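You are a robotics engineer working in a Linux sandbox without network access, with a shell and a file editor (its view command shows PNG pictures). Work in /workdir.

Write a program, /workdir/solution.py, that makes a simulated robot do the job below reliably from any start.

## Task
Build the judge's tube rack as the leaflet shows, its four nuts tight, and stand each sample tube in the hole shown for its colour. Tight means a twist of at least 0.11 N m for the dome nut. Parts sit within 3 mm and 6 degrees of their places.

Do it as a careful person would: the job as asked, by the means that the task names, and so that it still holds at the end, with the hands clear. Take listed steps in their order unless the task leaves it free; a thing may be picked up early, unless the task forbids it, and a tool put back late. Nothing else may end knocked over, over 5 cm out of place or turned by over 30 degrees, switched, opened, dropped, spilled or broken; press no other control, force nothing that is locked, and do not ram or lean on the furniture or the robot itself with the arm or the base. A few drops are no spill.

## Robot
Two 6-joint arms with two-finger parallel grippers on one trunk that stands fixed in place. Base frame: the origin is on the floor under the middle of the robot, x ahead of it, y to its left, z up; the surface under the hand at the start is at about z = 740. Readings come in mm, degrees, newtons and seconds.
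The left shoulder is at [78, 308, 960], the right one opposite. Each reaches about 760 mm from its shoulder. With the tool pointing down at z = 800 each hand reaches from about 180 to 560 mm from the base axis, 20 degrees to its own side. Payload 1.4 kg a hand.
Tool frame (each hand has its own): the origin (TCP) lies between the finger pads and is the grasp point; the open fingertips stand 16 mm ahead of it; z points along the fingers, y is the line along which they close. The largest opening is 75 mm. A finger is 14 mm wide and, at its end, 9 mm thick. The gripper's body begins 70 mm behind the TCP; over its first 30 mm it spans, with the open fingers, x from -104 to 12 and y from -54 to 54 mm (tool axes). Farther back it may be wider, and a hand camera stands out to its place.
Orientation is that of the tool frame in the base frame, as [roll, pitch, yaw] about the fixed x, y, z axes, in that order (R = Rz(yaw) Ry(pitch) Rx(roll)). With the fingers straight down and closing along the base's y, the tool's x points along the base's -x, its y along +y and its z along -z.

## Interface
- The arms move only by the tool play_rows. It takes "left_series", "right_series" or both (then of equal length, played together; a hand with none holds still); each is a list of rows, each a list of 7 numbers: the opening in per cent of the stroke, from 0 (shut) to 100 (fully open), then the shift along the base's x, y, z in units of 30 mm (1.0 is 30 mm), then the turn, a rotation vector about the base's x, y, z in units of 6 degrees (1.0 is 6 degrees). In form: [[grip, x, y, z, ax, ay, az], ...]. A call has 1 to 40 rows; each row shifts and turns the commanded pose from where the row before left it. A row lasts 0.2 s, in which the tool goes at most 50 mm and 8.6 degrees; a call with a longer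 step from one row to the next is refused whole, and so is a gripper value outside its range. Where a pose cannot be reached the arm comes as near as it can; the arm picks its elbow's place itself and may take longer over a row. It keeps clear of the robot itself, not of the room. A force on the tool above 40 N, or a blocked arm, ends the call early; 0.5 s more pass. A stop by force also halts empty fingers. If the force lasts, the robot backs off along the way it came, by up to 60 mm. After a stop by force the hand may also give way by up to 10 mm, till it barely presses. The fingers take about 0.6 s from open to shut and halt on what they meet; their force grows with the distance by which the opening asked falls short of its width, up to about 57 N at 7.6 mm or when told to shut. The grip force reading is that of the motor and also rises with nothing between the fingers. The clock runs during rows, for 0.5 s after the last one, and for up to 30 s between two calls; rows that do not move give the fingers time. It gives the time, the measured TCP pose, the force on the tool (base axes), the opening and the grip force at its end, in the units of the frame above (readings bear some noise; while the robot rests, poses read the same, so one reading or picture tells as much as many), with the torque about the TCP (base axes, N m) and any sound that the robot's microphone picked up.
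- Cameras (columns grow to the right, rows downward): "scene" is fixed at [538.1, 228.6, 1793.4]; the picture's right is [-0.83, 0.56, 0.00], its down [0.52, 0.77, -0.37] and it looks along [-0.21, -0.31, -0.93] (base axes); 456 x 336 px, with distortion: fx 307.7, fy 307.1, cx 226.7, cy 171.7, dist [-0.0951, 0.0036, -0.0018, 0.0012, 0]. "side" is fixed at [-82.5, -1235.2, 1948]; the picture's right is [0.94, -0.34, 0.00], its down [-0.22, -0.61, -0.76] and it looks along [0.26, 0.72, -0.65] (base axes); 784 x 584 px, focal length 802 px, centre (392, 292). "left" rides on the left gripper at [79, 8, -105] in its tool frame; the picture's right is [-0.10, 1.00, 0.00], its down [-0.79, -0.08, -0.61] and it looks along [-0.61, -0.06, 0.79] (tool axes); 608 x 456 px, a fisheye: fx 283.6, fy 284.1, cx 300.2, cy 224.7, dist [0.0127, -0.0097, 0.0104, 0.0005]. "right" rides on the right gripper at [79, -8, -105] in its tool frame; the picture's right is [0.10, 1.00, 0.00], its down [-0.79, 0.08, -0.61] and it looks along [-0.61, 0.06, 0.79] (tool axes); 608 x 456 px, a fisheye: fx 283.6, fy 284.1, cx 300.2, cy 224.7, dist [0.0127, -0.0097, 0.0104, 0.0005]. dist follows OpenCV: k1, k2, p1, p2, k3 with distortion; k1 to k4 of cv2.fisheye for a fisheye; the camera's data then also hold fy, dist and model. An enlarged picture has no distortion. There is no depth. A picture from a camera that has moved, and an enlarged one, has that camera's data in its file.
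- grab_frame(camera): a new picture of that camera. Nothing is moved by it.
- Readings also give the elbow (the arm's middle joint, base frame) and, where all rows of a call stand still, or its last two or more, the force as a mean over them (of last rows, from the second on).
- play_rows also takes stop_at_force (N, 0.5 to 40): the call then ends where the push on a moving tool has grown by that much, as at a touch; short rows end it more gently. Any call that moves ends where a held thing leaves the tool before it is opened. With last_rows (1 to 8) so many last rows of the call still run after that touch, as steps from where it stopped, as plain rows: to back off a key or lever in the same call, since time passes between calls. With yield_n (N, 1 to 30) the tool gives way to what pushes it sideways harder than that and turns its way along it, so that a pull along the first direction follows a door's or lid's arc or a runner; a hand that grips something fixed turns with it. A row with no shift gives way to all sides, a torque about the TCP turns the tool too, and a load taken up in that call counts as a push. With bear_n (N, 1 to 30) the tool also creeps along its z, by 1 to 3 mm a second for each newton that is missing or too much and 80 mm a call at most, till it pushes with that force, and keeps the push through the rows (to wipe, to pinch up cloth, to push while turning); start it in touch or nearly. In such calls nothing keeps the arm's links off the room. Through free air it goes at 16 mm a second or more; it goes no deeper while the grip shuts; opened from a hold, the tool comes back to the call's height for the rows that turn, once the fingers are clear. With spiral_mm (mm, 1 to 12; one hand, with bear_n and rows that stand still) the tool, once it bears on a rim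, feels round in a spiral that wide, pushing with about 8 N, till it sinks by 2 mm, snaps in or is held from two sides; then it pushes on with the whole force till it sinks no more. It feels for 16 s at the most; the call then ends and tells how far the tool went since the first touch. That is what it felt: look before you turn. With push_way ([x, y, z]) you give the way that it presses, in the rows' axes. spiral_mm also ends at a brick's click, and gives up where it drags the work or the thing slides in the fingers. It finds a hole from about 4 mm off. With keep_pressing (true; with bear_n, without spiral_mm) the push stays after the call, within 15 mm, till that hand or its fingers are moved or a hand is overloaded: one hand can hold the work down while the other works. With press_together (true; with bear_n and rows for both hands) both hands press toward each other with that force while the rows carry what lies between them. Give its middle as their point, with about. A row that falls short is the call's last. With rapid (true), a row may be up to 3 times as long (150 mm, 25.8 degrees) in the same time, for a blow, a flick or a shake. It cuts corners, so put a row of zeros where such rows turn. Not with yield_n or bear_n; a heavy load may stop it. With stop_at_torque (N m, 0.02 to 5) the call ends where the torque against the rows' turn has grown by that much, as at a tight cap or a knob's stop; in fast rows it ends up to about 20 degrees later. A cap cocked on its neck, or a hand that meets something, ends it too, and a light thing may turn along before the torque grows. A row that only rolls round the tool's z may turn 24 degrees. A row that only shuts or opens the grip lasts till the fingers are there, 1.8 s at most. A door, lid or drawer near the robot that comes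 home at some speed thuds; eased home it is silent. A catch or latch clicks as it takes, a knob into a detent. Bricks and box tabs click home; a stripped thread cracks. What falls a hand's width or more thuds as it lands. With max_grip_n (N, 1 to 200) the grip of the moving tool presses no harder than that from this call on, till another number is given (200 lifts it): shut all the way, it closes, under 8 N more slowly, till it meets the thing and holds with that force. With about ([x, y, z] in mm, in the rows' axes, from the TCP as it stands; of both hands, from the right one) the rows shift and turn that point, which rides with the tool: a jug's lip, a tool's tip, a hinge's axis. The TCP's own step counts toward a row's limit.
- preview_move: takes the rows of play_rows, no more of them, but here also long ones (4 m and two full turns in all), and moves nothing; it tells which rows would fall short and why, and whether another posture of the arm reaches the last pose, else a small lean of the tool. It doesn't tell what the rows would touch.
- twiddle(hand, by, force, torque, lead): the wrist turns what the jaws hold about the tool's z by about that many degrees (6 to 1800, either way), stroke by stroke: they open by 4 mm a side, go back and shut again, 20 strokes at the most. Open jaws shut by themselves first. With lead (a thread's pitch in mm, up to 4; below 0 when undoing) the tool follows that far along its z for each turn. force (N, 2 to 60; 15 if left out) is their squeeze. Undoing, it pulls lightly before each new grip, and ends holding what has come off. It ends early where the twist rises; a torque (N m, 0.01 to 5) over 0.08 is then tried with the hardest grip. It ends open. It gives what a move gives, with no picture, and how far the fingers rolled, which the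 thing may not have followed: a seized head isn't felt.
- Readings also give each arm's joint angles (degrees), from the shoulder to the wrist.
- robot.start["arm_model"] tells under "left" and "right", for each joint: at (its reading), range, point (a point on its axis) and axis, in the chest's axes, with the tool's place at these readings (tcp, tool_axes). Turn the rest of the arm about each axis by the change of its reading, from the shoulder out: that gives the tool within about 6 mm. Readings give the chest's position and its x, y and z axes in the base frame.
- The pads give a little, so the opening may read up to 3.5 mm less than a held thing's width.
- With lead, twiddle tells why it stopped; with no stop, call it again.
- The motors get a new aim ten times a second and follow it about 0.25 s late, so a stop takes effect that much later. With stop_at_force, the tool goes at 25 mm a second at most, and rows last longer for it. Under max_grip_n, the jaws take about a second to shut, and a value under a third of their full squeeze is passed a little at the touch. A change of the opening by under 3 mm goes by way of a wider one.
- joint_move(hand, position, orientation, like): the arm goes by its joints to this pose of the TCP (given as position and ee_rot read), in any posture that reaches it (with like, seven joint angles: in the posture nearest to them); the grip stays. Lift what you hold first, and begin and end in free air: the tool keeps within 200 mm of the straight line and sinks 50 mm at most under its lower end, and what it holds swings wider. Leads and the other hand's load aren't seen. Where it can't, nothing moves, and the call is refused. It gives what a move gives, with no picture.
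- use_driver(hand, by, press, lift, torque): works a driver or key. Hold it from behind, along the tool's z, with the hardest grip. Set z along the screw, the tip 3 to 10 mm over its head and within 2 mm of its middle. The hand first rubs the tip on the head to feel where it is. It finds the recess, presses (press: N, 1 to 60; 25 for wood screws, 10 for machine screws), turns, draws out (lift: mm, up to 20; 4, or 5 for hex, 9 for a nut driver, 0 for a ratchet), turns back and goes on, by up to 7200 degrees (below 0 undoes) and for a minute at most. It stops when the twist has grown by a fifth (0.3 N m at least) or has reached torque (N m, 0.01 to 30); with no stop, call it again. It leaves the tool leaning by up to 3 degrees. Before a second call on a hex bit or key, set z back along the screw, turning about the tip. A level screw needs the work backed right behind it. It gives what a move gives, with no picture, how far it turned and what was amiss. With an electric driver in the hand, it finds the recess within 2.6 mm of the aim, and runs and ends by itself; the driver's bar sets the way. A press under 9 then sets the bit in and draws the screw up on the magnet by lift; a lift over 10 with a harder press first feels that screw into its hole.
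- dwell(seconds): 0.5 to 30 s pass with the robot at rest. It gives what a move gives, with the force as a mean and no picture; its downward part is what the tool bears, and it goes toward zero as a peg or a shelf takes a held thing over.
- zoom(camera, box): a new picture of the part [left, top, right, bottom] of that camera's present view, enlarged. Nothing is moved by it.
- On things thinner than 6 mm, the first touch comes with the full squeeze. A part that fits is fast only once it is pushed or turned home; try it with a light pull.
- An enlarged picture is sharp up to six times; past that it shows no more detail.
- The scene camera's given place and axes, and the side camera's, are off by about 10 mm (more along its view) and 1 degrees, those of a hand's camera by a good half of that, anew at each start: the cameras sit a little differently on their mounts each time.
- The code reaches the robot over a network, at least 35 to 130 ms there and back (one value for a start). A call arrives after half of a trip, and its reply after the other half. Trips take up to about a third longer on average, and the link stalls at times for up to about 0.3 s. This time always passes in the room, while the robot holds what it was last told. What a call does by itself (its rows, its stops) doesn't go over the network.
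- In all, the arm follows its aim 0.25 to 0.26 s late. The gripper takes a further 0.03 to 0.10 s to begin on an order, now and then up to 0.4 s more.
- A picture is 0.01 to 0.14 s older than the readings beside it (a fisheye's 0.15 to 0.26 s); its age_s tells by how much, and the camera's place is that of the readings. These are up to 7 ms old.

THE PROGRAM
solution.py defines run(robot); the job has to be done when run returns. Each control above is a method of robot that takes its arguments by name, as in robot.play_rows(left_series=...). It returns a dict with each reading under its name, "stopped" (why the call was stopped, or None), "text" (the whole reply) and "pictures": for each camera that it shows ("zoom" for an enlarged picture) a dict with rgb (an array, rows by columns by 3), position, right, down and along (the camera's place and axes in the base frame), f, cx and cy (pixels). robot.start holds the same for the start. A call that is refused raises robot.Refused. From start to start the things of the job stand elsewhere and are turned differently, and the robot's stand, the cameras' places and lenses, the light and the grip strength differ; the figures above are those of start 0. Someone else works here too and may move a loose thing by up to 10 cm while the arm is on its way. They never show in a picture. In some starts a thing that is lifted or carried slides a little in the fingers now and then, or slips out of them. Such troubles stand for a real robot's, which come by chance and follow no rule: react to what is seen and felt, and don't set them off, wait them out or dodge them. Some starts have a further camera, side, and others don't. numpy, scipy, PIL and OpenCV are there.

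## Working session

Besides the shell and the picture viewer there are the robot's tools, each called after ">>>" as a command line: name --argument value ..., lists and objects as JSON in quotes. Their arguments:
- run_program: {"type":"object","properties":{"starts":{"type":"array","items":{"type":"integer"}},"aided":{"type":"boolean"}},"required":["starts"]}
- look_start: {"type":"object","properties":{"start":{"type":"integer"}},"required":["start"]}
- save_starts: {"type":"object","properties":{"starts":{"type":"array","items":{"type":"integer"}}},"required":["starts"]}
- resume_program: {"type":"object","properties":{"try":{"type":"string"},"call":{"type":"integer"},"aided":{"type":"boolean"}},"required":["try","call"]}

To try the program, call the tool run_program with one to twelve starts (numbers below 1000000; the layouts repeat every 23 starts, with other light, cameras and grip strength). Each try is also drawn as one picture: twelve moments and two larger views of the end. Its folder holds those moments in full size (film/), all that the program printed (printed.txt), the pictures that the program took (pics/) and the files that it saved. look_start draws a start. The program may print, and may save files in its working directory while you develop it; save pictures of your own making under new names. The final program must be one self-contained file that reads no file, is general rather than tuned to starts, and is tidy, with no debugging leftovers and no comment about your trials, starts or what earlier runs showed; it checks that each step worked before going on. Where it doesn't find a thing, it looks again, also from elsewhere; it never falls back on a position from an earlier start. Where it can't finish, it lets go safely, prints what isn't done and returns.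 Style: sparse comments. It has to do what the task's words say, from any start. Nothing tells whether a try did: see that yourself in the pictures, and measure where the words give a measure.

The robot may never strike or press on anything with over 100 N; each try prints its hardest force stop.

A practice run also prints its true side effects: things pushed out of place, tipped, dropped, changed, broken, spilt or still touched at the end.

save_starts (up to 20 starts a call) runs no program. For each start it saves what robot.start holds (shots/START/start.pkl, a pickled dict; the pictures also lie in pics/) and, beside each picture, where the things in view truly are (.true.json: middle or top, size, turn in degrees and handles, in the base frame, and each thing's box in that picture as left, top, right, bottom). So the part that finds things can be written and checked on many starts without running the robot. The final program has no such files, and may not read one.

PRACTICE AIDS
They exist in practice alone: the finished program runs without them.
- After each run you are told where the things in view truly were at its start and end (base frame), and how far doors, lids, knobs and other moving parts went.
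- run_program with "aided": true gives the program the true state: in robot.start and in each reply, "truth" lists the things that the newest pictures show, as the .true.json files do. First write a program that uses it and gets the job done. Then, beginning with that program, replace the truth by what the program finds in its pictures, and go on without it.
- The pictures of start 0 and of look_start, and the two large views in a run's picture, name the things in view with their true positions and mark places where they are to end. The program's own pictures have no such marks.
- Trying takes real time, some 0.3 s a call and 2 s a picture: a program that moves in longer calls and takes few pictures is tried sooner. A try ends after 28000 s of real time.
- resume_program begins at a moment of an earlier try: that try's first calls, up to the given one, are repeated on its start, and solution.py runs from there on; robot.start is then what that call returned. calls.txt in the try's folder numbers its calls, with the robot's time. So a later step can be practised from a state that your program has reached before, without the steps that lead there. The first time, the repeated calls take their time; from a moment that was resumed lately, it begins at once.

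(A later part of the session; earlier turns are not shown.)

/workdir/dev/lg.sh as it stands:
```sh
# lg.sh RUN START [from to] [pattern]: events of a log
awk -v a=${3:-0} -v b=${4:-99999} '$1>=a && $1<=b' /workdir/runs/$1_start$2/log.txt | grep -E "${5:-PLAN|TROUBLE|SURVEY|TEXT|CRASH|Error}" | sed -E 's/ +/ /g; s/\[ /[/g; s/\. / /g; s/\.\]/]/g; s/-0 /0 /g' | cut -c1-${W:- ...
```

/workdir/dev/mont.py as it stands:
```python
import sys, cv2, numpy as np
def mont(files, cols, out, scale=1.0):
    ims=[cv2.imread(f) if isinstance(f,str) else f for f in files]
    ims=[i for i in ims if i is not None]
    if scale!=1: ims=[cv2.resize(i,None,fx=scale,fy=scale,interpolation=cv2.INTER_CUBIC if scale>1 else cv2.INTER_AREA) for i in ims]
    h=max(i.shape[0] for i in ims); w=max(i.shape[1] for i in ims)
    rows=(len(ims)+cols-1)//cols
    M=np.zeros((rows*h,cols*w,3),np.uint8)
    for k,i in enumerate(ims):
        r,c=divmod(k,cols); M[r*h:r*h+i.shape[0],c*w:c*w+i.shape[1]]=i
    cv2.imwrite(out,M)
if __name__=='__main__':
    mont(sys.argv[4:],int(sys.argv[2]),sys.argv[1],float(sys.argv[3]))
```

View /workdir/dev/m.png

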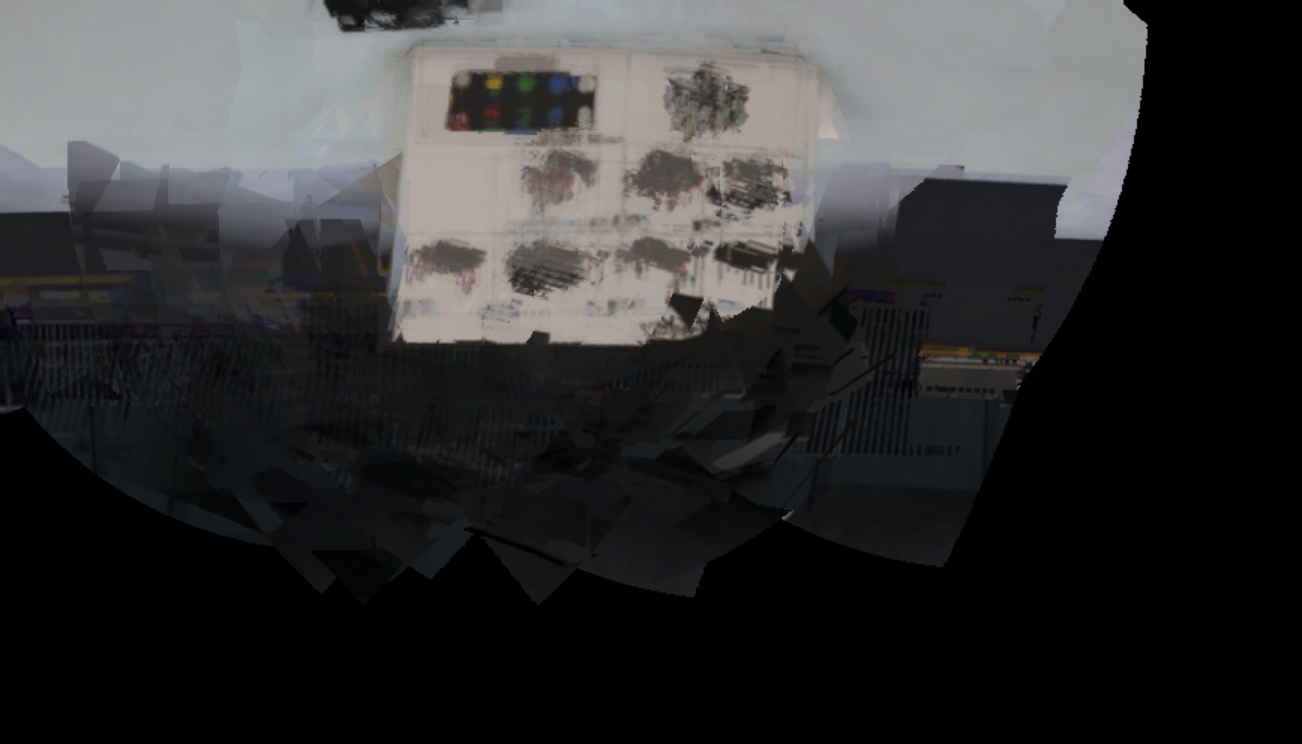

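View /workdir/dev/v.png

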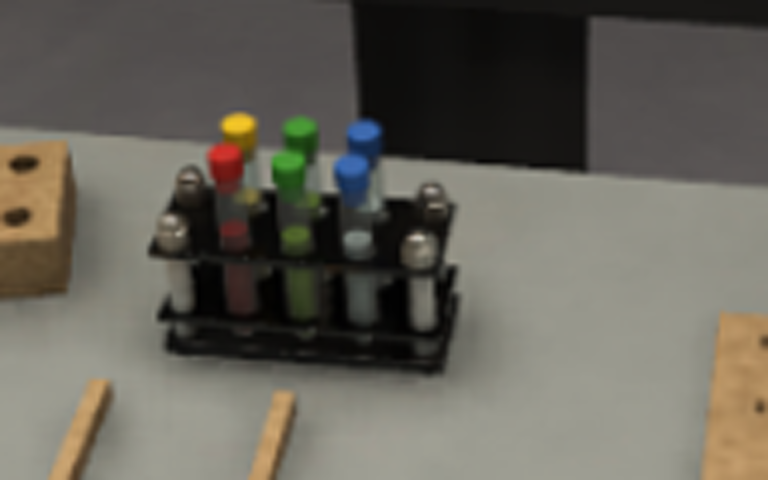

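```bash
cd /workdir; W=190 bash dev/lg.sh 041 117 790 1005 "." | grep -v STEP | head -90; cat dev/t_z.py
```

```text
 790 l let_go.fingers [345.4 170.3 768.8] lag [1.4 -1.5 0.8] F [-2 0 -0] M 0.06 -0.02 0.01 yaw 53 op 18.7 
 792 l glide.line [346.9 169.2 847.6] lag [1.5 -1 -1.2] F [0 0 -1] M 0.0 -0.02 0.01 yaw 53 op 18.7 
 792 l move.thread_on [346.2 169.9 846.3] lag [1.5 -1.1 -1.2] F [0 -1 -2] M 0.01 -0.06 -0.01 yaw 53 op 18.7 
 792 fit048 thread_on.examine_seat pic149 0.75 [0.5 1.6 -0.5 0 0.7 0 ] 
 792 CHECKPOINT c25 time 792.5 cpu 120
 792 PLAN plate [559 -12 758] right lean 30 cost 1.5 -> rack [0 0 18] drop 0
 795 l glide.line [348.1 168.4 856.3] lag [2 -1.5 0 ] F [1 0 -2] M -0.02 -0.05 0.01 yaw 53 op 18.7 
 801 l go.travel [272.1 468.6 990.3] lag [2.2 -1.5 0.2] F [2 0 1] M -0.01 -0.03 -0.02 yaw -151 op 18.7 
 807 r go.travel [558 -17.8 827.9] lag [0.4 -0.3 -0.3] F [3 2 -0] M 0.02 -0.03 0.04 yaw -105 op 74.8 
 808 r reach_for.look_out [559 -20.5 827.5] lag [0.6 -0.6 -0.6] F [0 0 -0] M 0.01 -0.02 -0.02 yaw -105 op 74.8 
 809 fit049 examine_slab.search pic150 0.79 [0.9 2.3 1.4 0.6 -0.1 1.8] 79 79 77 73 77
 809 r glide.line [560.3 -19.5 829.4] lag [0.7 -0.6 -0.1] F [4 3 0] M -0.04 0.0 -0.01 yaw -103 op 74.8 
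 811 r glide.line [557.8 -20.2 788.2] lag [-1.8 -1.2 -3.5] F [8 3 -1] M -0.04 0.04 -0.02 yaw -103 op 74.8 
 812 fit050 reach_for.examine_again pic151 0.78 [-1.6 -0.4 -0.1 0.2 -0.1 -0.1] 
 812 r onward.line [560.4 -17.4 795.9] lag [0.4 -0.3 0.2] F [-9 -4 -0] M 0.01 -0.04 -0.03 yaw -102 op 74.8 
 813 r onward.line [555.4 -19.3 788.6] lag [-2.3 -1.2 -3.7] F [7 2 -1] M 0.02 -0.01 0.05 yaw -103 op 74.8 
 814 r onward.line [560.3 -17.8 794.4] lag [-0.3 -0.7 -1.5] F [-2 -1 0] M 0.0 0.01 -0.03 yaw -103 op 74.8 
 816 r onward.line [557.9 -17.8 771.1] lag [-0.7 -0.1 -0.6] F [1 0 0] M 0.0 0.0 -0.01 yaw -103 op 74.8 
 817 r onward.line [558.1 -18.9 769.5] lag [-0.7 -0.7 -1.8] F [3 2 0] M -0.01 0.02 -0.04 yaw -103 op 74.8 
 819 r pick.fingers [558 -18.3 769.2] lag [-0.9 -0.3 -1.9] F [0 0 0] M 0.01 0.0 0.0 yaw -103 op 56.8 
 820 r glide.line [557.2 -18.9 787.1] lag [-0.8 -0.6 -2.2] F [-3 -2 -2] M 0.04 -0.06 0.01 yaw -103 op 56.8 
 822 r glide.line [556.1 -19 793 ] lag [-0.5 0 -2.5] F [9 5 -2] M 0.01 0.02 -0.01 yaw -103 op 56.8 
 827 r go.travel [289.4 75.6 854.5] lag [-0.2 -0.1 -1.8] F [0 1 -0] M -0.01 0.02 -0.01 yaw -77 op 56.8 
 828 r hover.look_out [289.6 75.1 855.6] lag [-0.2 -0.2 -1.8] F [-1 0 1] M -0.01 0.02 0.01 yaw -77 op 56.8 
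 831 fit051 examine_slab.search pic152 0.81 [-5.3 5 4.5 -0.2 1 -0.7] 69 69 69 81 69
 831 r go.travel [374 101.1 860.3] lag [-1.6 1.3 -0.5] F [-4 -3 -0] M 0.03 -0.04 -0.02 yaw -78 op 56.8 
 833 r glide.line [373.9 99.7 850 ] lag [-1.7 0 -0.9] F [-1 0 1] M 0.01 0.01 -0.02 yaw -77 op 56.8 
 834 r onward.line [375.3 100.1 849.7] lag [-1.5 0.4 -1.9] F [-3 -3 -1] M 0.03 0.0 0.03 yaw -78 op 56.8 
 834 r seek.hover [375.5 100.1 849.5] lag [-1.4 0.4 -1.9] F [-3 -4 0] M 0.0 -0.01 0.01 yaw -78 op 56.8 
 834 fit052 hover.examine_again pic153 0.47 [-0.1 0.1 0.4 0 0 0 ] 
 834 fit053 best_of.search pic153 0.86 [1.1 0.2 -2 0.2 0 0.2] 86 86 86
 834 AIM plate lacking -5.6 slid 1.3 along -0.1 rayz -0.46 [0 0 0]
 836 r onward.line [375.6 100.7 842.6] lag [-1.2 0.5 -0.9] F [0 0 1] M -0.01 0.02 0.01 yaw -78 op 56.8 
 837 r onward.line [374.5 99.9 839 ] lag [-2.2 0.1 -3.7] F [4 4 -1] M -0.03 0.0 0.02 yaw -78 op 56.8 
 838 r onward.line [376 100.8 841.5] lag [-1.4 0.5 -2.9] F [-1 0 -1] M 0.02 -0.04 0.02 yaw -78 op 56.8 
 840 r onward.line [376.9 102 833.2] lag [0.1 1.9 1.4] F [-2 -2 2] M 0.06 0.02 -0.04 yaw -78 op 56.8 
 840 PECK plate -4.4 aside 1.9
 841 r glide.line [373.9 101 838.2] lag [-1.6 0.6 -3.8] F [4 3 0] M -0.01 0.0 0.0 yaw -78 op 56.8 
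 842 r onward.line [376 98.2 841.8] lag [-1.5 0.6 -3.5] F [5 6 -1] M 0.0 0.0 -0.03 yaw -78 op 56.8 
 843 r onward.line [375.1 98.6 841.3] lag [-2.1 0.8 -3.7] F [1 3 -1] M 0.0 -0.03 -0.04 yaw -78 op 56.8 
 844 r onward.line [376.1 97.5 842.5] lag [-1.6 -0.1 -2.8] F [-1 -1 -1] M 0.02 0.03 0.02 yaw -78 op 56.8 
 846 r onward.line [376.5 99.4 832.2] lag [-1 0.9 0.5] F [4 4 3] M -0.12 0.14 0.0 yaw -77 op 56.8 
 846 PECK plate -4.5 aside 1.4
 848 r glide.line [374.6 97.7 839.3] lag [-1.3 -0.5 -2.7] F [0 0 -1] M 0.01 0.01 -0.03 yaw -78 op 56.8 
 849 r onward.line [375.3 103.3 841.2] lag [-0.9 0.2 -3 ] F [3 2 0] M 0.02 0.04 0.03 yaw -78 op 56.8 
 850 r onward.line [376.4 102.9 842.9] lag [0.3 0.3 -1.8] F [-2 -2 -0] M 0.03 -0.06 0.03 yaw -78 op 56.8 
 851 r onward.line [374.1 101.4 840.5] lag [-0.8 -1 -3.2] F [4 3 0] M 0.0 0.04 0.01 yaw -78 op 56.8 
 853 r onward.line [375.8 104.4 833.4] lag [0.1 0.6 1.4] F [0 0 1] M -0.03 0.02 0.03 yaw -78 op 56.8 
 853 PECK plate -4.5 aside 1.6
 855 r glide.line [374.3 102.5 838.7] lag [-0.6 -0.1 -3.3] F [0 0 -1] M 0.0 -0.01 0.0 yaw -78 op 56.8 
 856 r onward.line [376.6 96.1 842 ] lag [-0.4 -0.1 -2.8] F [3 4 -1] M -0.02 -0.03 0.01 yaw -78 op 56.8 
 857 r onward.line [376.4 96.1 841.8] lag [-0.1 -0.4 -2.7] F [1 2 -0] M -0.04 -0.02 -0.02 yaw -78 op 56.8 
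 859 r onward.line [375.4 97.8 831.9] lag [-1 1.2 0.3] F [2 2 3] M -0.13 0.15 0.02 yaw -77 op 56.8 
 859 PECK plate -4.8 aside 1.7
 861 r glide.line [375.8 95.6 839.2] lag [-0.5 -0.5 -2.8] F [-1 0 -2] M 0.04 -0.01 0.03 yaw -78 op 56.8 
 862 r onward.line [374.4 106 844.5] lag [-0.6 0.6 0.3] F [-4 -4 -0] M 0.03 -0.02 0.07 yaw -77 op 56.8 
 863 r onward.line [373.6 104.1 840.3] lag [-1.4 -0.1 -1 ] F [-6 -7 0] M 0.03 0.01 0.04 yaw -78 op 56.8 
 864 r onward.line [374.4 105.6 841.8] lag [-1.2 0.8 -0.4] F [4 3 -1] M 0.05 -0.02 0.05 yaw -78 op 56.8 
 866 r onward.line [375 104.5 831.3] lag [-0.6 0.4 1.9] F [-3 -3 3] M -0.19 -0.02 -0.02 yaw -78 op 56.8 
 866 PECK plate -6.5 aside 0.3
 869 r onward.line [374 110.3 801 ] lag [-1.1 5.5 18.2] F [-2 -8 26] M -0.51 0.2 0.22 yaw -77 op 57.2 
 870 r glide.line [375 110.6 806.3] lag [0.5 5.6 1.7] F [2 0 2] M 0.24 0.11 0.19 yaw -76 op 57.2 
 872 r onward.line [374.6 109.7 800 ] lag [-0.9 8.6 16.9] F [-3 -6 23] M -0.38 0.14 0.3 yaw -77 op 57.2 
 874 r glide.line [375.4 110.1 806.5] lag [0.9 5.1 1.6] F [3 3 1] M 0.14 0.09 0.14 yaw -76 op 57.2 
 876 r onward.line [373.7 109.4 800.5] lag [1.6 10.8 17.5] F [0 -4 20] M -0.45 0.31 0.27 yaw -77 op 57.2 
 878 r glide.line [375.2 111.1 807.1] lag [0.6 6.1 1.7] F [2 2 1] M 0.16 0.07 0.07 yaw -76 op 57.2 
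 880 r let_go.fingers [373.8 107.7 804.3] lag [-0.3 2.9 0.2] F [2 2 0] M 0.11 -0.02 0.07 yaw -77 op 65.1 
 881 r glide.line [373.1 108.6 830.4] lag [-0.8 1 -3.9] F [0 0 -1] M -0.01 0.01 0.04 yaw -77 op 65.1 
 885 r go.travel [372.5 108.5 827.9] lag [-0.5 -0.1 -2.4] F [2 3 -0] M -0.01 -0.02 -0.01 yaw -77 op 65.1 
 886 r thread_on.look_out [372.8 108.3 828.7] lag [-0.5 -0.1 -2.4] F [3 2 -0] M -0.03 0.01 0.03 yaw -77 op 65.1 
 886 r move.thread_on [372.8 108.3 828.7] lag [-0.5 -0.1 -2.4] F [3 2 0] M -0.01 -0.01 0.02 yaw -77 op 65.1 
 886 fit054 thread_on.examine_seat pic154 0.36 [-1.6 1.8 -2.2 -0.9 -0.1 0.8] 
 886 CHECKPOINT c26 time 886.3 cpu 127
 888 r glide.line [372.8 108.9 835.7] lag [0 0.7 -3 ] F [-1 0 -2] M -0.01 0.01 -0.02 yaw -77 op 65.1 
 894 r go.travel [270.7 -469.7 987.4] lag [0.8 0.3 -2.5] F [1 -2 -0] M 0.06 0.0 0.03 yaw 151 op 65.1 
 899 l go.travel [375.4 104.1 846.5] lag [0.9 -0.8 2.5] F [-3 2 -0] M 0.0 0.02 0.02 yaw 140 op 49.9 
 900 l confirm.view [376.1 105.6 847.3] lag [0.9 -0.8 2.5] F [-3 1 1] M -0.04 0.02 -0.04 yaw 140 op 49.9 
 900 fit055 examine_slab.search pic155 0.45 [11.5 -1.1 0 -0.1 0.5 -4.3] 39 28 38 28 41 45 45 41 36 36 43 37 27 31
 900 fit056 confirm.examine_seat pic156 0.36 [1.7 0 0.7 1.4 0.5 -0.1] 
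 900 TROUBLE Lost a plate is not in its place @ work>advance>confirm
 904 l glide.line [377.3 103.6 866.2] lag [1.2 -2 -1.1] F [0 0 -0] M 0.0 -0.04 0.01 yaw 140 op 49.9 
 904 CHECKPOINT c27 time 903.7 cpu 130
 905 l glide.line [378.3 102 874 ] lag [0.8 -1.5 -1.5] F [2 0 -1] M -0.04 -0.05 0.05 yaw 139 op 49.9 
 910 l go.travel [271.9 467.9 989.9] lag [1.9 -2.1 -0.1] F [0 0 -1] M 0.04 -0.04 -0.03 yaw -151 op 49.9 
 911 l survey.swing [271.5 467.7 990.3] lag [1.6 -2.4 0.2] F [2 1 1] M 0.02 0.04 -0.02 yaw -150 op 74.7 
 913 r survey.swing [270.9 -469.8 988.5] lag [1 0.2 -1.4] F [-2 2 -1] M 0.01 -0.03 0.01 yaw 150 op 75.0 
 916 l look_round.swing [319.1 135 961.3] lag [0.7 -1.2 -0.7] F [0 0 0] M 0.04 -0.02 0.01 yaw -151 op 74.7 
 919 l look_round.swing [248.7 153.9 972.1] lag [0.4 -2.3 0 ] F [1 -1 -1] M -0.02 0.02 -0.04 yaw -173 op 74.7 
 922 l look_round.swing [228.1 -57.9 936.7] lag [-0.3 -4.1 -0.3] F [-2 3 -0] M -0.01 0.05 -0.07 yaw -175 op 74.7 
 925 l look_round.swing [449.7 -96.1 967.7] lag [1.1 -2.1 0.4] F [-1 1 0] M 0.0 -0.02 0.02 yaw -145 op 74.7 
"""t_z.py RUN cols size START:items  (square crops)"""
import pickle,cv2,sys,numpy as np
from mont import mont
ims=[]; S=int(sys.argv[3])
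for a in sys.argv[4:]:
    s,ns=a.split(':'); run=f'{sys.argv[1]}_start{s}'
    for n in ns.split(','):
        im=cv2.imread(f'../runs/{run}/fits/{int(n[1:]):03d}.jpg') if n[0]=='f' else cv2.imdecode(pickle.load(open(f'../runs/{run}/shots/{n}.pkl','rb'))['rgb'],1)[:,:,::-1].copy()
        h,w=im.shape[:2]; im=im[:,(w-h)//2:(w+h)//2] if w>h else im
        im=cv2.resize(im,(S,S),interpolation=cv2.INTER_AREA)
        cv2.putText(im,s+':'+n,(5,15),0,.5,(0,255,255),1); ims.append(im)
mont(ims,int(sys.argv[2]),'/workdir/dev/v.png',1)
```

```bash
cd /workdir/dev; python3 t_z.py 041 3 456 117:f51,f52,f53,154,155,156; grep -h "PECK plate" ../runs/041*/log.txt ../runs/037*/log.txt | awk '{printf "%s/%s ", $4,$6}' | fold -w 200
```

```text
-4.4/1.9 -4.5/1.4 -4.5/1.6 -4.8/1.7 -6.5/0.3 -0.4/3.6 -0.6/2.3 -1.7/0.6 -0.6/3.3 0.3/7.0 1.2/7.3 0.9/7.5 1.3/5.7 1.3/5.1 0.5/8.0 1.4/4.9 1.1/2.8 6.2/10.5 -1.9/2.9 -2.6/3.2 0.3/9.3 -0.0/9.5 0.4/9.2 0.3
/7.5 0.2/11.6 4.5/10.8 3.2/11.1 3.9/11.5 4.4/10.4 4.0/10.7 3.2/9.6 1.4/5.9 8.6/14.4 2.1/5.2 7.0/11.8 1.2/8.2 1.2/6.1 2.2/8.6 1.7/8.5 1.9/10.3 0.1/8.5 0.3/5.9 0.8/8.9 0.9/8.1 0.7/8.5 1.8/5.9 0.7/7.8 4.
2/7.6 2.0/6.2 3.2/9.0 -0.8/5.6 -0.0/5.6 -0.2/6.2 0.0/5.4 -0.3/7.9 -2.3/4.3 -2.4/4.0 -2.0/4.4 -2.0/3.8 -2.2/5.1 3.0/6.6 3.5/4.4 4.3/6.7 3.2/6.6 3.1/7.8 1.1/5.7 1.0/2.8 1.2/7.9 1.5/4.3 1.6/7.2 0.3/4.5 0
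.9/5.1 0.6/3.8 1.2/5.0 1.1/6.9 0.5/3.3 2.3/3.9 1.5/3.5 2.2/6.8 1.1/1.7 -1.0/4.4 -0.9/4.7 -1.4/2.6 -1.5/4.7 -0.8/6.8 3.0/9.7 -2.0/2.4 0.7/4.9 -0.4/4.3 6.4/11.7 0.8/5.5 -1.0/4.8 6.8/12.4 3.3/8.8 7.0/11.
7 -7.7/0.5 -5.3/4.0 -0.9/5.5 -7.6/2.0 0.5/1.0 1.4/1.1 0.2/0.6 1.5/1.9 1.2/1.0 -3.2/0.1 -2.7/0.7 -2.9/0.8 -3.4/0.8 -3.0/0.9 0.5/1.2 0.7/0.4 1.4/0.5 1.3/1.5 0.7/0.6 0.5/2.4 -5.0/2.5 1.2/3.9 1.4/1.3 1.0/
2.1 -7.1/0.3 -6.6/1.3 -6.0/0.9 -9.4/0.2 -8.9/0.4 2.3/8.9 -0.3/6.7 -0.5/5.7 0.0/6.1 -0.5/6.4 -0.7/6.7 -0.6/6.5 -0.1/5.5 -0.5/6.2 -1.1/7.1 -9.0/0.9 -8.6/0.9 -7.7/1.2 -9.9/1.1 -9.1/0.6 -2.0/2.0 -0.8/3.9 
-7.6/1.5 -9.2/0.5 -7.0/2.0 -10.4/0.6 -8.0/0.5 -7.0/3.0 -1.4/8.1 -1.3/6.7 -7.5/1.8 -7.2/1.0 -9.3/0.6 -6.1/1.3 -6.5/0.4 -8.4/0.8 -7.8/1.2 -7.7/0.1 -4.7/0.7 -5.4/0.4 -5.2/1.3 -5.4/2.0 -5.2/2.5 -7.7/2.5 -
1.5/7.6 -7.9/1.1 -4.2/13.4 -1.0/1.1 -5.4/0.5 -1.2/1.4 -6.8/0.3 -7.4/0.8 -2.2/0.4 -2.4/0.6 -8.5/0.7 -6.1/0.9 -2.3/2.2 -1.1/0.3 -1.1/3.2 -1.1/3.4 -1.5/3.2 -0.3/1.5 -5.7/1.2 -7.8/1.4 -8.4/0.2 -8.1/0.3 -9
.5/0.4 -6.3/2.2 
```

View /workdir/dev/v.png

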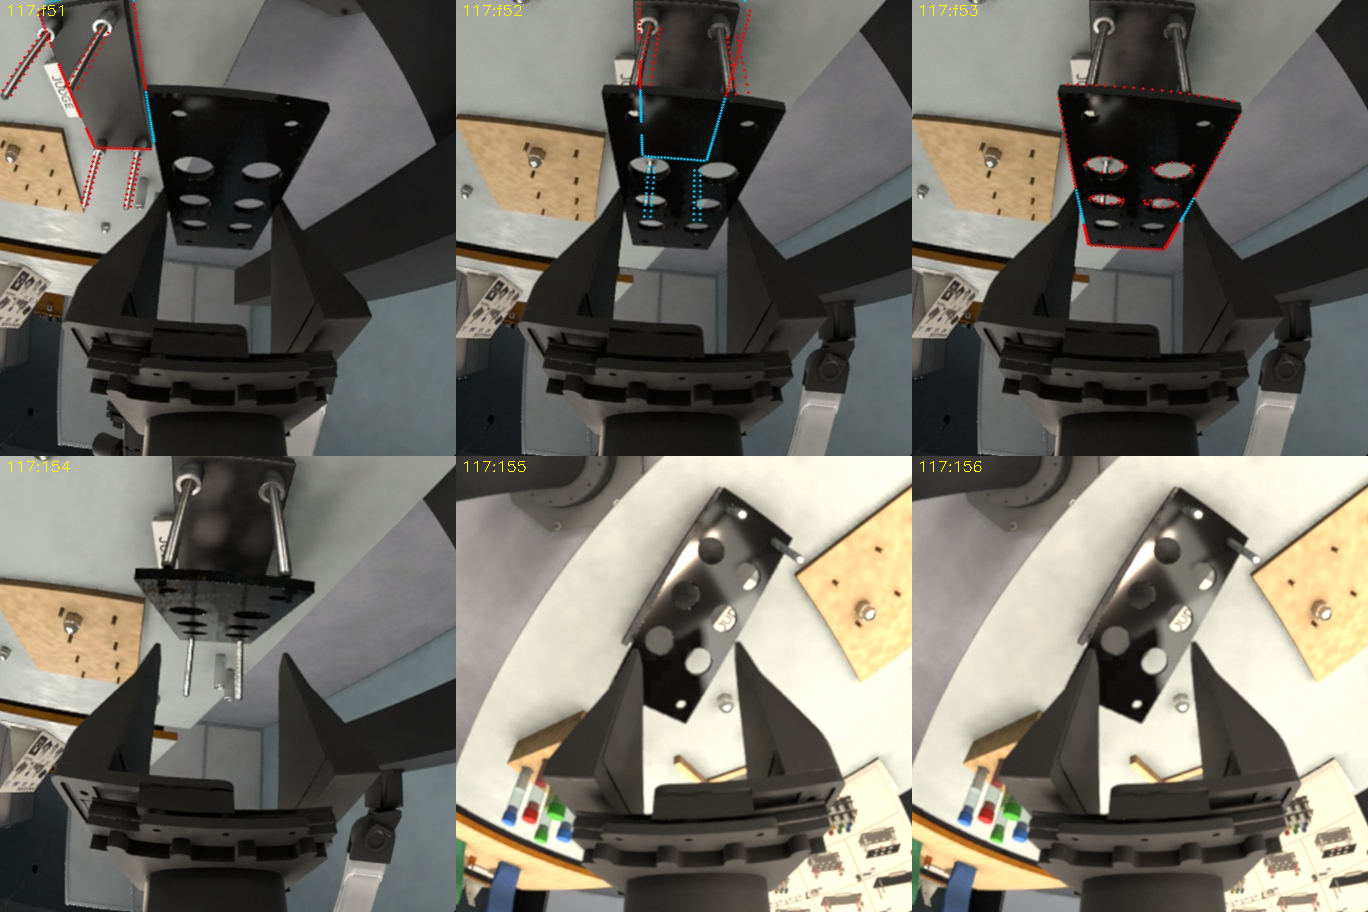

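```bash
cd /workdir; W=330 bash dev/lg.sh 041 123 0 900 "PLAN|TROUBLE|SURVEY|examine_part" | head -40; echo; W=330 bash dev/lg.sh 041 134 0 1300 "PLAN|TROUBLE|SURVEY|PECK|examine_seat" | tail -32
```

```text
 93 SURVEY [0] (True, array([340., 50., 751]), -49) ['blue', 'blue', 'green', 'green', 'yellow', 'red'] p100(479,63) p100(568,49) t87(383,-215) t87(424,-160) t86(434,-206) t86(415,-116) t85(375,-172) t84(366,-127) l95(567,164) l93(255,306) l91(347,210) l90(458,555) s89(291,171) s84(227,376) n84(587,377) n84(284,356) n83(507,268)
 151 PLAN short [291 171 740] right lean 12 cost 0.4 -> rack [63 19 0] drop 0
 166 fit001 examine_part.search_part pic28 0.90 [-0.3 0.9 -1.1 0 0 0 ] 90 28 50 47 47
 196 PLAN short [464 372 748] left lean 0 cost 0.6 -> rack [63 -19 0] drop 0
 208 fit007 examine_part.search_part pic33 0.87 [-0.8 0 0.9 0 0 0 ] 87 25 45 42 45 87 32 51 45 49
 208 PLAN short [371 158 740] left lean 0 cost 0.3 -> rack [63 -19 0] drop 0
 216 fit008 examine_part.search_part pic34 0.85 [0.3 -0.8 -0.9 0 0 0 ] 85 30 53 46 48
 246 PLAN short [227 376 740] left lean 15 cost 0.3 -> rack [-63 19 0] drop 0
 258 fit014 examine_part.search_part pic39 0.92 [0.2 0 -0.8 0 0 0 ] 92 54 57 60 56
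 311 fit020 examine_part.search_part pic44 0.85 [-0.9 0 1.7 0 0 6.7] 61 23 85 84 44
 321 fit021 examine_part.search_part pic45 0.76 [-0.1 0.6 -0.5 0 0 1.2] 63 45 76 64 59
 332 fit022 examine_part.search_part pic46 0.84 [0.6 -0.3 -0.2 0 0 -3.2] 63 29 84 77 61
 343 fit023 examine_part.search_part pic47 0.88 [-1.3 -0.7 1.4 0 0 -7.5] 67 25 87 88 62
 354 fit024 examine_part.search_part pic48 0.85 [0.2 0 -0.2 0 0 0 ] 39 85 43 44 43
 366 fit025 examine_part.search_part pic49 0.89 [0.2 0 -0.8 0 0 0 ] 47 89 42 39 39
 377 fit026 examine_part.search_part pic50 0.87 [0.7 -0.2 -1 0 0 0 ] 56 87 37 34 37
 388 fit027 examine_part.search_part pic51 0.88 [0.1 0.2 0.3 0.1 0 -0.1] 35 88 36 38 36
 402 fit028 examine_part.search_part pic52 0.35 [-1.6 -0.9 0.3 0 0 -3.5] 26 28 22 24 25 28 29 28 34 33 32 33 35 35
 418 fit029 examine_part.search_part pic53 0.49 [-0.8 -1.4 0 0 0 -8.3] 38 26 40 32 33 42 42 45 41 38 40 49 43 49
 418 TROUBLE Lost no short is to be had @ work>advance>add>search_for
 527 SURVEY [54] (np.True_, array([341., 49., 751]), -49) ['blue', 'blue', 'green', 'green', 'yellow', 'red'] p100(477,64) p100(567,50) t88(424,-162) t87(375,-171) t87(384,-216) t87(366,-128) t86(433,-206) t85(415,-116) l95(567,163) l93(254,306) l91(348,211) l90(458,555) n84(585,379) n84(282,355) n83(509,268) s82(467,374) n82(61
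 556 fit030 examine_part.search_part pic82 0.46 [0.1 -0.1 -0.1 0 0 0.1] 19 15 24 20 21 46 40 42 39 44 40 29 19 22
 571 fit031 examine_part.search_part pic83 0.42 [-0.5 -0.6 -0.1 0 0 0.4] 31 26 34 34 29 35 37 31 34 31 30 42 36 38
 583 fit032 examine_part.search_part pic84 0.46 [-2.1 -0.5 0 0 0 -1.1] 23 36 26 27 22 36 36 28 44 46 40 35 33 28
 598 fit033 examine_part.search_part pic85 0.48 [-0.9 0.6 0.1 0 0 -0.3] 26 20 25 20 20 35 36 33 30 35 48 26 32 27
 616 fit034 examine_part.search_part pic86 0.56 [1 -0.2 0 0 0 4 ] 19 19 22 20 18 26 24 23 55 55 56 22 19 19
 616 TROUBLE Lost no short is to be had @ work>advance>add>search_for
 721 SURVEY [87] (np.True_, array([340., 49., 751]), -48) ['blue', 'blue', 'green', 'green', 'yellow', 'red'] p100(476,64) p100(567,50) t88(374,-171) t88(424,-162) t87(366,-128) t87(384,-216) t87(415,-117) t86(434,-206) l95(567,163) l93(254,306) l91(348,211) l90(458,555) n84(585,379) n84(282,355) n83(509,268) s82(467,374) n82(61
 757 fit035 examine_part.search_part pic114 0.38 [0.4 1.8 -0.3 0 0 4.3] 24 25 22 23 22 33 28 26 37 35 38 28 28 34
 772 fit036 examine_part.search_part pic115 0.41 [0.8 -1.3 0 0 0 0.4] 29 16 25 19 18 35 31 31 40 41 41 24 24 26
 788 fit037 examine_part.search_part pic116 0.64 [-2.4 -1.4 -0.1 0 0 -2.8] 29 19 37 28 34 30 32 34 48 48 64 29 33 29
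 788 TROUBLE Lost no short is to be had @ work>advance>add>search_for
 895 SURVEY [117] (np.True_, array([341., 50., 751]), -48) ['blue', 'blue', 'green', 'green', 'yellow', 'red'] p100(477,62) p100(567,50) t89(384,-216) t89(375,-171) t87(424,-162) t87(366,-128) t87(434,-206) t77(414,-115) l95(567,163) l93(254,306) l91(348,211) l90(458,555) n84(585,379) n84(282,355) n83(509,268) s82(467,374) n82(6

 336 PECK short -7.4 aside 0.9
 342 fit021 thread_on.examine_seat pic45 0.72 [-0.3 0.1 0.9 0.3 -0.3 0 ] 
 342 PLAN short [456 256 740] left lean 0 cost 1.4 -> rack [63 19 0] drop 0
 377 PECK short -6.3 aside 0.5
 384 fit027 thread_on.examine_seat pic50 0.74 [-0.8 0.9 0.5 0.4 0 0 ] 
 384 PLAN plate [561 2 758] left lean 30 cost 1.5 -> rack [0 0 18] drop 0
 423 PECK plate -2.0 aside 2.0
 428 PECK plate -0.8 aside 3.9
 435 PECK plate -7.6 aside 1.5
 446 fit033 thread_on.examine_seat pic55 0.63 [-3.5 0.1 -0.7 0.3 -0.5 0 ] 
 446 PLAN long [381 116 740] right lean 25 cost 0.6 -> rack [-63 -19 18] drop 0
 489 PECK long -4.5 aside 9.9
 495 PECK long -5.8 aside 0.5
 501 fit039 thread_on.examine_seat pic60 0.45 [-1.6 -0.5 0.2 0 0 0 ] 33 45
 506 fit041 confirm.examine_seat pic62 0.62 [1 -0.3 0.1 0 0 0 ] 33 62
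 506 PLAN long [382 -168 769] right lean 0 cost 0.3 -> rack [-63 -19 18] drop 0
 513 PLAN long [432 162 740] right lean 28 cost 3.5 -> rack [-63 -19 18] drop 0
 557 PECK long -7.2 aside 0.7
 572 fit049 thread_on.examine_seat pic69 0.77 [-1.5 0.4 0.4 0.6 0.2 0 ] 
 572 PLAN long [411 504 740] left lean 12 cost 0.5 -> rack [63 -19 18] drop 0
 611 PECK long -6.9 aside 0.8
 618 fit055 thread_on.examine_seat pic74 0.72 [0.1 -0.2 0.2 -0.3 0.5 0 ] 
 618 PLAN long [593 290 740] left lean 25 cost 0.6 -> rack [-63 19 18] drop 0
 652 PECK long -7.3 aside 1.5
 658 fit061 thread_on.examine_seat pic79 0.75 [-0.7 -1.5 0.5 0.3 0.7 0 ] 
 724 TROUBLE Lost no long is to be had @ work>advance>add>search_for
 838 SURVEY [85] (np.True_, array([359., -106., 751]), 100) ['blue', 'blue', 'green', 'green', 'yellow', 'red'] p100(647,28) t89(489,-180) t89(507,-138) t88(553,-159) t88(535,-201) t85(470,-220) t85(516,-243) n85(501,287) n83(541,186) n82(571,333) n80(327,36) | n36(610,84) n36(323,343) n26(378,-138)
 898 TROUBLE Lost no long is to be had @ work>advance>add>search_for
 1000 SURVEY [116] (np.True_, array([360., -106., 751]), 100) ['blue', 'blue', 'green', 'green', 'yellow', 'red'] p100(647,26) t89(488,-180) t87(553,-160) t87(470,-222) t87(534,-202) t85(507,-138) t83(516,-242) n85(501,287) n83(541,186) n82(571,333) n80(327,36) | n36(319,-82) n36(323,-62) n32(324,-105) n15(323,343)
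 1072 TROUBLE Lost no long is to be had @ work>advance>add>search_for
 1174 SURVEY [146] (np.True_, array([359., -105., 751]), 100) ['blue', 'blue', 'green', 'green', 'yellow', 'red'] p100(647,26) t89(553,-160) t86(470,-222) t86(489,-180) t86(507,-138) t85(516,-242) t85(534,-201) n85(501,287) n83(541,186) n82(571,333) n80(327,36) | s21(755,153) n-2(374,-143)
 1218 TROUBLE Lost no long is to be had @ work>advance>add>search_for
```

```bash
cd /workdir; W=300 bash dev/lg.sh 041 131 0 1700 "PLAN|TROUBLE|SURVEY|PECK|examine_seat" | head -60
```

```text
 93 SURVEY [0] (True, array([668., -161., 751]), 107) ['blue', 'blue', 'green', 'green', 'yellow', 'red'] p100(587,87) p100(677,76) t86(460,-162) t83(453,-206) t82(444,-250) t81(411,-153) t79(396,-243) t79(403,-197) l90(396,126) l87(412,60) s83(476,-6) l82(329,180) n82(494,173) l79(605,310) n79(609,
 163 PLAN base [668 -161 751] right lean 45 cost 13.6 -> [406 -400 751] drop 0
 201 TROUBLE Lost a base slipped out of the fingers @ work>advance>move>set_down>go>carry
 299 SURVEY [31] (np.False_, array([663., -164., 751]), 107) ['blue', 'blue', 'green', 'green', 'yellow', 'red'] p100(589,-311) p100(584,87) t86(460,-162) t85(395,-242) t85(402,-197) t84(446,-251) t81(411,-153) t80(453,-206) n59(435,219) l85(603,312) l79(412,60) s79(476,-6) s79(644,275) l77(396,128)
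 299 TROUBLE Lost the base or the leaflet is not to be seen @ work>advance>look_over
 410 SURVEY [59] (np.True_, array([584., -316., 751]), 102) ['blue', 'blue', 'green', 'green', 'yellow', 'red'] p100(584,91) p100(676,78) t85(395,-243) t84(460,-162) t83(402,-198) t81(446,-251) t80(454,-206) t76(411,-153) n59(435,219) l82(412,62) s80(476,-6) l79(396,126) l79(330,182) n78(494,173) l7
 433 PLAN base [584 -316 751] right lean 30 cost 14.2 -> [406 -400 751] drop 0
 474 PLAN short [476 -6 740] right lean 12 cost 0.1 -> rack [63 -19 0] drop 0
 513 PECK short -9.0 aside 0.7
 520 fit016 thread_on.examine_seat pic96 0.78 [-0.8 -0.6 0.1 -0.4 -0.2 0 ] 
 520 PLAN short [644 275 740] left lean 25 cost 3.5 -> [355 0 740] drop 0
 559 PLAN short [353 0 740] right lean 0 cost 0.3 -> rack [-63 -19 0] drop 0
 602 PECK short -7.4 aside 1.0
 608 fit025 thread_on.examine_seat pic104 0.75 [-0.7 2.2 0.1 -0.1 0.5 0 ] 
 608 PLAN short [486 255 748] left lean 0 cost 3.7 -> [355 0 740] drop 0
 644 PLAN short [355 -2 740] right lean 12 cost 0.7 -> rack [63 19 0] drop 0
 686 PECK short -2.2 aside 3.1
 693 PECK short -3.0 aside 1.0
 700 PECK short -3.6 aside 1.1
 705 PECK short -2.7 aside 0.5
 712 PECK short -3.6 aside 0.2
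 727 PECK short -7.6 aside 0.7
 733 fit040 thread_on.examine_seat pic116 0.79 [0.9 1.8 -0.7 -0.2 0.1 0 ] 
 733 PLAN short [470 395 748] left lean 0 cost 3.6 -> [355 0 740] drop 0
 769 PLAN short [353 0 740] right lean 12 cost 0.7 -> rack [-63 19 0] drop 0
 810 PECK short -3.2 aside 2.9
 816 PECK short -6.4 aside 1.4
 823 fit049 thread_on.examine_seat pic124 0.78 [1.7 1.8 -0.1 -0.3 0.3 0 ] 
 823 PLAN plate [584 91 758] right lean 52 cost 6.6 -> rack [0 0 18] drop 0
 830 PLAN plate [585 85 757] left lean 35 cost 8.4 -> [430 0 744] drop 4
 874 PLAN plate [676 78 758] left lean 52 cost 12.2 -> [610 -150 744] drop 4
 908 PLAN plate [608 -151 746] right lean 30 cost 2.3 -> rack [0 0 18] drop 0
 953 PECK plate -7.7 aside 1.2
 963 fit062 thread_on.examine_seat pic136 0.63 [0 0.5 -1.7 0 0.6 0.2] 
 963 PLAN long [412 62 740] right lean 12 cost 0.1 -> rack [63 -19 18] drop 0
 998 PECK long -7.7 aside 0.7
 1004 fit068 thread_on.examine_seat pic141 0.77 [-0.5 0.2 -1.2 0.3 -0.4 0 ] 
 1004 PLAN long [330 182 740] right lean 25 cost 0.3 -> rack [-63 -19 18] drop 0
 1040 PECK long -1.8 aside 8.5
 1047 PECK long -0.9 aside 4.2
 1053 PECK long -8.8 aside 3.2
 1059 fit074 thread_on.examine_seat pic146 0.29 [0.9 -0.2 -0.2 0 0 0 ] 12 29
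 1063 fit076 confirm.examine_seat pic148 0.17 [2 1.1 -0.1 -0.2 0.7 0 ] 
 1063 TROUBLE Lost a long is not in its place @ work>advance>confirm
 1157 SURVEY [150] (np.True_, array([400., -393., 751]), 82) ['blue', 'blue', 'green', 'green', 'yellow', 'red'] p100(429,2) t86(395,-243) t85(460,-161) t84(402,-198) t84(444,-251) t83(453,-206) t81(410,-153) n59(435,219) l80(602,311) l76(398,128) n72(610,194) n71(494,173) n68(408,-73) | n44(470,-41
 1222 PLAN long [398 128 740] right lean 25 cost 0.3 -> rack [-63 -19 18] drop 0
 1259 PECK long -6.4 aside 4.0
 1265 fit087 thread_on.examine_seat pic184 0.71 [0.4 1.3 0.4 0.1 0.5 0 ] 
 1265 PLAN long [602 311 740] left lean 25 cost 3.7 -> [355 105 740] drop 0
 1299 PLAN long [355 104 740] right lean 12 cost 0.9 -> rack [63 19 18] drop 0
 1341 PECK long -7.4 aside 0.5
 1347 fit096 thread_on.examine_seat pic192 0.77 [-0.1 0.4 0.5 0.4 -0.2 0 ] 
 1374 TROUBLE Lost no long is to be had @ work>advance>add>search_for
 1473 SURVEY [196] (np.True_, array([401., -392., 751]), 82) ['blue', 'blue', 'green', 'green', 'yellow', 'red'] p100(430,4) t85(460,-162) t85(402,-196) t85(396,-243) t81(411,-153) t79(453,-206) t78(446,-250) n59(435,219) n72(608,195) n71(490,173) n68(406,-71) | n40(438,346) n36(439,298) n34(416,366
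 1552 TROUBLE Lost no long is to be had @ work>advance>add>search_for
 1648 SURVEY [231] (np.True_, array([400., -392., 751]), 82) ['blue', 'blue', 'green', 'green', 'yellow', 'red'] p100(429,2) t86(460,-162) t85(395,-243) t83(453,-205) t82(446,-251) t80(403,-199) t71(411,-153) n59(435,219) n72(608,195) n71(490,173) n68(406,-71) | s38(406,368) n28(394,-325) n21(438,34
```

```bash
cd /workdir; W=260 bash dev/lg.sh 041 127 0 3000 "PLAN|TROUBLE|SURVEY" | sed -E 's/\(np.True_.*red.\]//; s/t[0-9]+\([-0-9,]+\) //g' ; W=300 bash dev/lg.sh 041 128 700 3000 "PLAN|TROUBLE|SURVEY|examine_part" | sed -E 's/\(np.True_.*red.\]//; s/t[0-9]+\([-0-9,]+\) //g'; W=300 bash dev/lg.sh 041 119 0 3000 "PLAN drag|TROUBLE|SURVEY" | sed -E 's/\(np.True_.*red.\]//; s/t[0-9]+\([-0-9,]+\) //g'
```

```text
 95 SURVEY [0] (True, array([495., -105., 751]), -74) ['blue', 'blue', 'green', 'green', 'yellow', 'red'] p100(745,-146) p100(657,-125) s92(659,155) l91(690,-2) s88(731,161) s8
 150 PLAN base [495 -105 751] right lean 30 cost 7.0 -> [454 -160 751] drop 0
 181 PLAN short [405 12 740] right lean 0 cost 0.2 -> rack [63 19 0] drop 0
 222 PLAN short [659 155 740] left lean 36 cost 3.6 -> [415 -15 740] drop 0
 263 PLAN short [413 -15 740] right lean 0 cost 0.4 -> rack [-63 19 0] drop 0
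 310 PLAN drag short [731 161 740] left lean 44
 441 SURVEY [45]  p100(656,-125) p100(744,-145) l89(689,-2) l88(449,44) n84(450,26
 441 PLAN short [692 171 740] left lean 46 cost 5.5 -> [415 -15 740] drop 0
 494 PLAN short [414 -14 740] right lean 12 cost 1.5 -> rack [63 -19 0] drop 15
 612 PLAN drag short [747 106 740] left lean 54
 728 SURVEY [91]  p100(656,-122) n78(569,146) l73(608,63) n85(450,262) n76(668,212
 850 TROUBLE Lost no short is to be had @ work>advance>add>search_for
 946 SURVEY [126]  p100(656,-125) p100(744,-145) n78(569,146) l73(608,63) n85(450,
 1021 PLAN drag short [715 113 740] left lean 44
 1144 SURVEY [158]  p100(654,-122) p100(743,-145) n78(569,146) l73(608,63) n85(450
 1237 PLAN short lying [693 119 746] left lean 42 cost 3.5 -> rack [-63 -19 0] drop 15
 1282 PLAN plate [654 -122 758] right lean 35 cost 4.3 -> rack [0 0 18] drop 0
 1298 PLAN plate [656 -126 757] right lean 45 cost 3.2 -> rack [0 0 18] drop 0
 1342 PLAN long [449 45 740] right lean 12 cost 0.2 -> rack [63 19 18] drop 0
 1378 PLAN long [424 105 740] right lean 25 cost 0.3 -> rack [-63 19 18] drop 0
 1414 PLAN long [689 0 740] right lean 54 cost 4.7 -> [415 15 740] drop 0
 1443 PLAN long [414 15 740] right lean 12 cost 0.4 -> rack [63 -19 18] drop 0
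 1477 PLAN long [608 63 748] left lean 36 cost 3.9 -> [415 15 740] drop 0
 1515 PLAN long [414 16 740] left lean 25 cost 0.6 -> rack [-63 -19 18] drop 0
 1557 PLAN plate [743 -145 758] right lean 52 cost 5.1 -> rack [0 0 60] drop 0
 1711 PLAN nut [450 262 740] left lean 25 cost 0.6 -> rack [-63 -19 60] drop 0
 2016 PLAN nut [569 146 748] left lean 25 cost 1.1 -> rack [-63 19 60] drop 0
 2271 PLAN nut [670 216 740] left lean 36 cost 3.6 -> [415 15 740] drop 0
 2308 PLAN nut [413 15 740] right lean 12 cost 0.4 -> rack [63 -19 60] drop 0
 2550 TROUBLE Lost no nut is to be had @ work>advance>add>search_for
 2643 SURVEY [273]  | n60(732,-6) n54(515,564) l42(411,-217) n31(499,562) s29(500,
 2719 TROUBLE Lost no nut is to be had @ work>advance>add>search_for
 2821 SURVEY [303]  | n61(732,-7) s50(639,627) s32(724,670) n32(459,-185) n30(653,
 2899 TROUBLE Lost no nut is to be had @ work>advance>add>search_for
 2998 SURVEY [334]  | n61(732,-6) s55(667,618) n46(691,633) n43(436,-74) n34(495,5
 769 SURVEY [86]  p100(659,-29) n82(393,348) n79(612,-208) n78(388,260) n77(625,134) | n65(728,54) n57(745,42) s49(644,650)
 806 fit069 examine_part.search_part pic114 0.83 [0.6 -0.1 1.1 0 0 -0.6] 40 46 51 46 45 72 48 69 83 74 68 58 54 43
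 806 PLAN drag long lying [755 41 746] left lean 64
 820 fit070 examine_part.search_part pic115 0.84 [-2.1 -0.7 1.2 0 0 -0.3] 69 69 69 84 68 84 38 42 32
 820 TROUBLE Trouble a long is out of reach @ work>advance>add>move>drag
 926 SURVEY [116]  p100(660,-28) n79(388,261) n79(393,349) n78(610,-209) n76(622,132) | n65(728,54) n51(746,38) n32(389,604
 960 fit071 examine_part.search_part pic142 0.84 [1.1 -0.3 0.8 0 0 -0.5] 36 44 49 49 42 73 73 54 84 65 67 56 41 54
 960 PLAN drag long lying [754 42 746] left lean 64
 986 fit072 examine_part.search_part pic143 0.84 [-1.3 1.4 1.5 0 0 3.6] 67 68 67 84 61 84 37 38 29
 1093 SURVEY [144]  p100(660,-29) n80(393,348) n80(388,261) n80(610,-208) n78(621,134) | n64(729,54) n49(748,41) n33(358,61
 1123 fit073 examine_part.search_part pic170 0.71 [0.6 -0.4 1.1 0 0 1.6] 38 42 49 43 43 70 51 53 69 71 67 55 58 45
 1123 PLAN drag long lying [755 41 746] left lean 64
 1135 fit074 examine_part.search_part pic171 0.85 [-1.2 -0.6 0.6 0 0 -1.7] 68 68 55 85 67 85 38 43 35
 1135 TROUBLE Trouble a long is out of reach @ work>advance>add>move>drag
 1243 SURVEY [172]  p100(659,-28) l64(755,38) n84(393,348) n80(388,260) n80(610,-208) n78(622,134) | l65(629,-96) s50(643,6
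 1277 fit075 examine_part.search_part pic200 0.85 [0.9 -0.3 -0.3 0 0 1.8] 54 24 85 73 65
 1293 fit076 examine_part.search_part pic201 0.83 [-0.1 0.1 -0.3 0 0 -6.7] 54 21 83 83 55
 1310 fit077 examine_part.search_part pic202 0.88 [-0.3 -0.2 1.3 0 0 4.9] 60 32 88 61 45
 1320 fit078 examine_part.search_part pic203 0.78 [0.5 0.1 -0.2 0 0 -0.2] 57 31 78 58 58
 1338 fit079 examine_part.search_part pic204 0.38 [0.5 2 -0.1 0 0 2.3] 28 34 30 26 24 35 31 32 32 34 38 31 32 31
 1358 fit080 examine_part.search_part pic205 0.41 [1.3 1.6 0.6 0 0 0 ] 22 41 26 32 18 28 27 30 37 9 34 34 41 36
 1374 fit081 examine_part.search_part pic206 0.45 [0.7 1.2 -0.4 0 0 0.4] 30 32 34 34 29 40 41 32 25 40 45 38 39 30
 1394 fit082 examine_part.search_part pic207 0.31 [0.7 -0.5 0 0 0 -1.9] 16 15 19 18 17 29 30 24 27 23 31 24 15 17
 1406 fit083 examine_part.search_part pic208 0.48 [0.7 0.1 0.2 0 0 0.2] 18 18 19 18 20 28 21 22 39 48 37 30 29 21
 1406 TROUBLE Lost no long is to be had @ work>advance>add>search_for
 1507 SURVEY [209]  p100(660,-29) l64(755,38) n84(391,347) n80(388,262) n80(610,-208) n78(624,135) | n64(621,-86) s35(388,6
 1543 fit084 examine_part.search_part pic235 0.44 [-1.6 0.5 0.3 0 0 0 ] 44 33 31 26 29 39 35 34 32 29 38 32 33 32
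 1565 fit085 examine_part.search_part pic236 0.28 [-0.7 -0.4 0 0 0 0 ] 15 16 16 15 14 28 27 27 21 24 23 24 21 19
 1579 fit086 examine_part.search_part pic237 0.31 [0.5 0.1 0 0 0 -1 ] 18 17 17 16 18 30 31 24 30 26 27 19 21 25
 1592 fit087 examine_part.search_part pic238 0.34 [-0.7 -0.6 -0.1 0 0 -0.4] 24 19 15 17 24 25 31 33 30 34 30 28 25 30
 1604 fit088 examine_part.search_part pic239 0.27 [-0.7 -0.5 0 0 0 0.4] 18 17 23 20 19 27 26 24 27 27 23 21 17 13
 1618 fit089 examine_part.search_part pic240 0.55 [-0.8 1.3 0.3 0 0 -3.4] 26 28 34 28 22 34 42 43 46 48 43 44 55 40
 1618 TROUBLE Lost no long is to be had @ work>advance>add>search_for
 1722 SURVEY [241]  p100(660,-29) l64(755,38) n84(391,347) n80(388,262) n80(610,-208) n78(624,135) | l54(632,-90) s49(650,6
 1758 fit090 examine_part.search_part pic268 0.37 [0.1 -0.6 -0.2 0 0 -0.2] 28 36 24 25 26 37 36 35 35 32 34 33 32 32
 1778 fit091 examine_part.search_part pic269 0.53 [-2.4 -1.7 0 0 0 0.2] 25 36 25 30 18 29 26 53 32 30 12 29 40 46
 1792 fit092 examine_part.search_part pic270 0.51 [0 -0.7 0 0 0 -0.1] 13 14 19 15 16 27 27 26 40 51 51 16 15 15
 1805 fit093 examine_part.search_part pic271 0.44 [-0.6 0.7 0 0 0 -6.6] 14 13 28 21 17 35 33 18 33 29 30 44 44 25
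 1820 fit094 examine_part.search_part pic272 0.44 [0 0 0 0 0 -2] 34 32 25 33 26 32 44 44 38 42 41 41 40 41
 1820 TROUBLE Lost no long is to be had @ work>advance>add>search_for
 1925 SURVEY [273]  p100(659,-28) l64(755,38) n84(391,347) n80(388,262) n80(610,-208) n78(624,135) | l37(630,-88) s29(470,6
 97 SURVEY [0] (True, array([443., -159., 751]), 95) ['blue', 'blue', 'green', 'green', 'yellow', 'red'] p100(617,-68) p100(708,-71) l94(494,35) l90(545,63) l90(680,214) l89(521,198) s85(471,-43) n84(773,102) s81(501
 443 TROUBLE Lost no short is to be had @ work>advance>add>search_for
 548 SURVEY [57]  p100(614,-67) p100(707,-71) l94(493,37) l90(545,65) l90(679,216) l89(521,199) n79(432,-51) n78(405,204) n
 548 PLAN drag short [770 102 740] left lean 62
 704 SURVEY [86]  p100(615,-69) p100(707,-71) l94(493,37) l90(545,65) l90(679,216) l89(521,199) n79(432,-51) n78(405,204) n
 740 PLAN drag short lying [744 133 746] left lean 50
 869 SURVEY [114]  p100(616,-68) p100(708,-74) l94(493,37) l90(545,65) l90(679,216) l89(521,199) n79(432,-51) n78(405,204) 
 904 PLAN drag short lying [715 141 746] left lean 44
 1039 SURVEY [142]  p100(615,-68) p100(707,-71) l94(493,37) l90(545,65) l90(679,216) l89(521,199) n79(432,-51) n78(405,204)
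 1152 TROUBLE Lost a small part is not where it was @ work>advance>add>move>set_down>examine>examine_part
 1252 SURVEY [177]  p100(614,-68) p100(707,-71) l94(493,37) l90(545,65) l90(679,216) n79(432,-51) n78(405,204) n76(418,36) 
```

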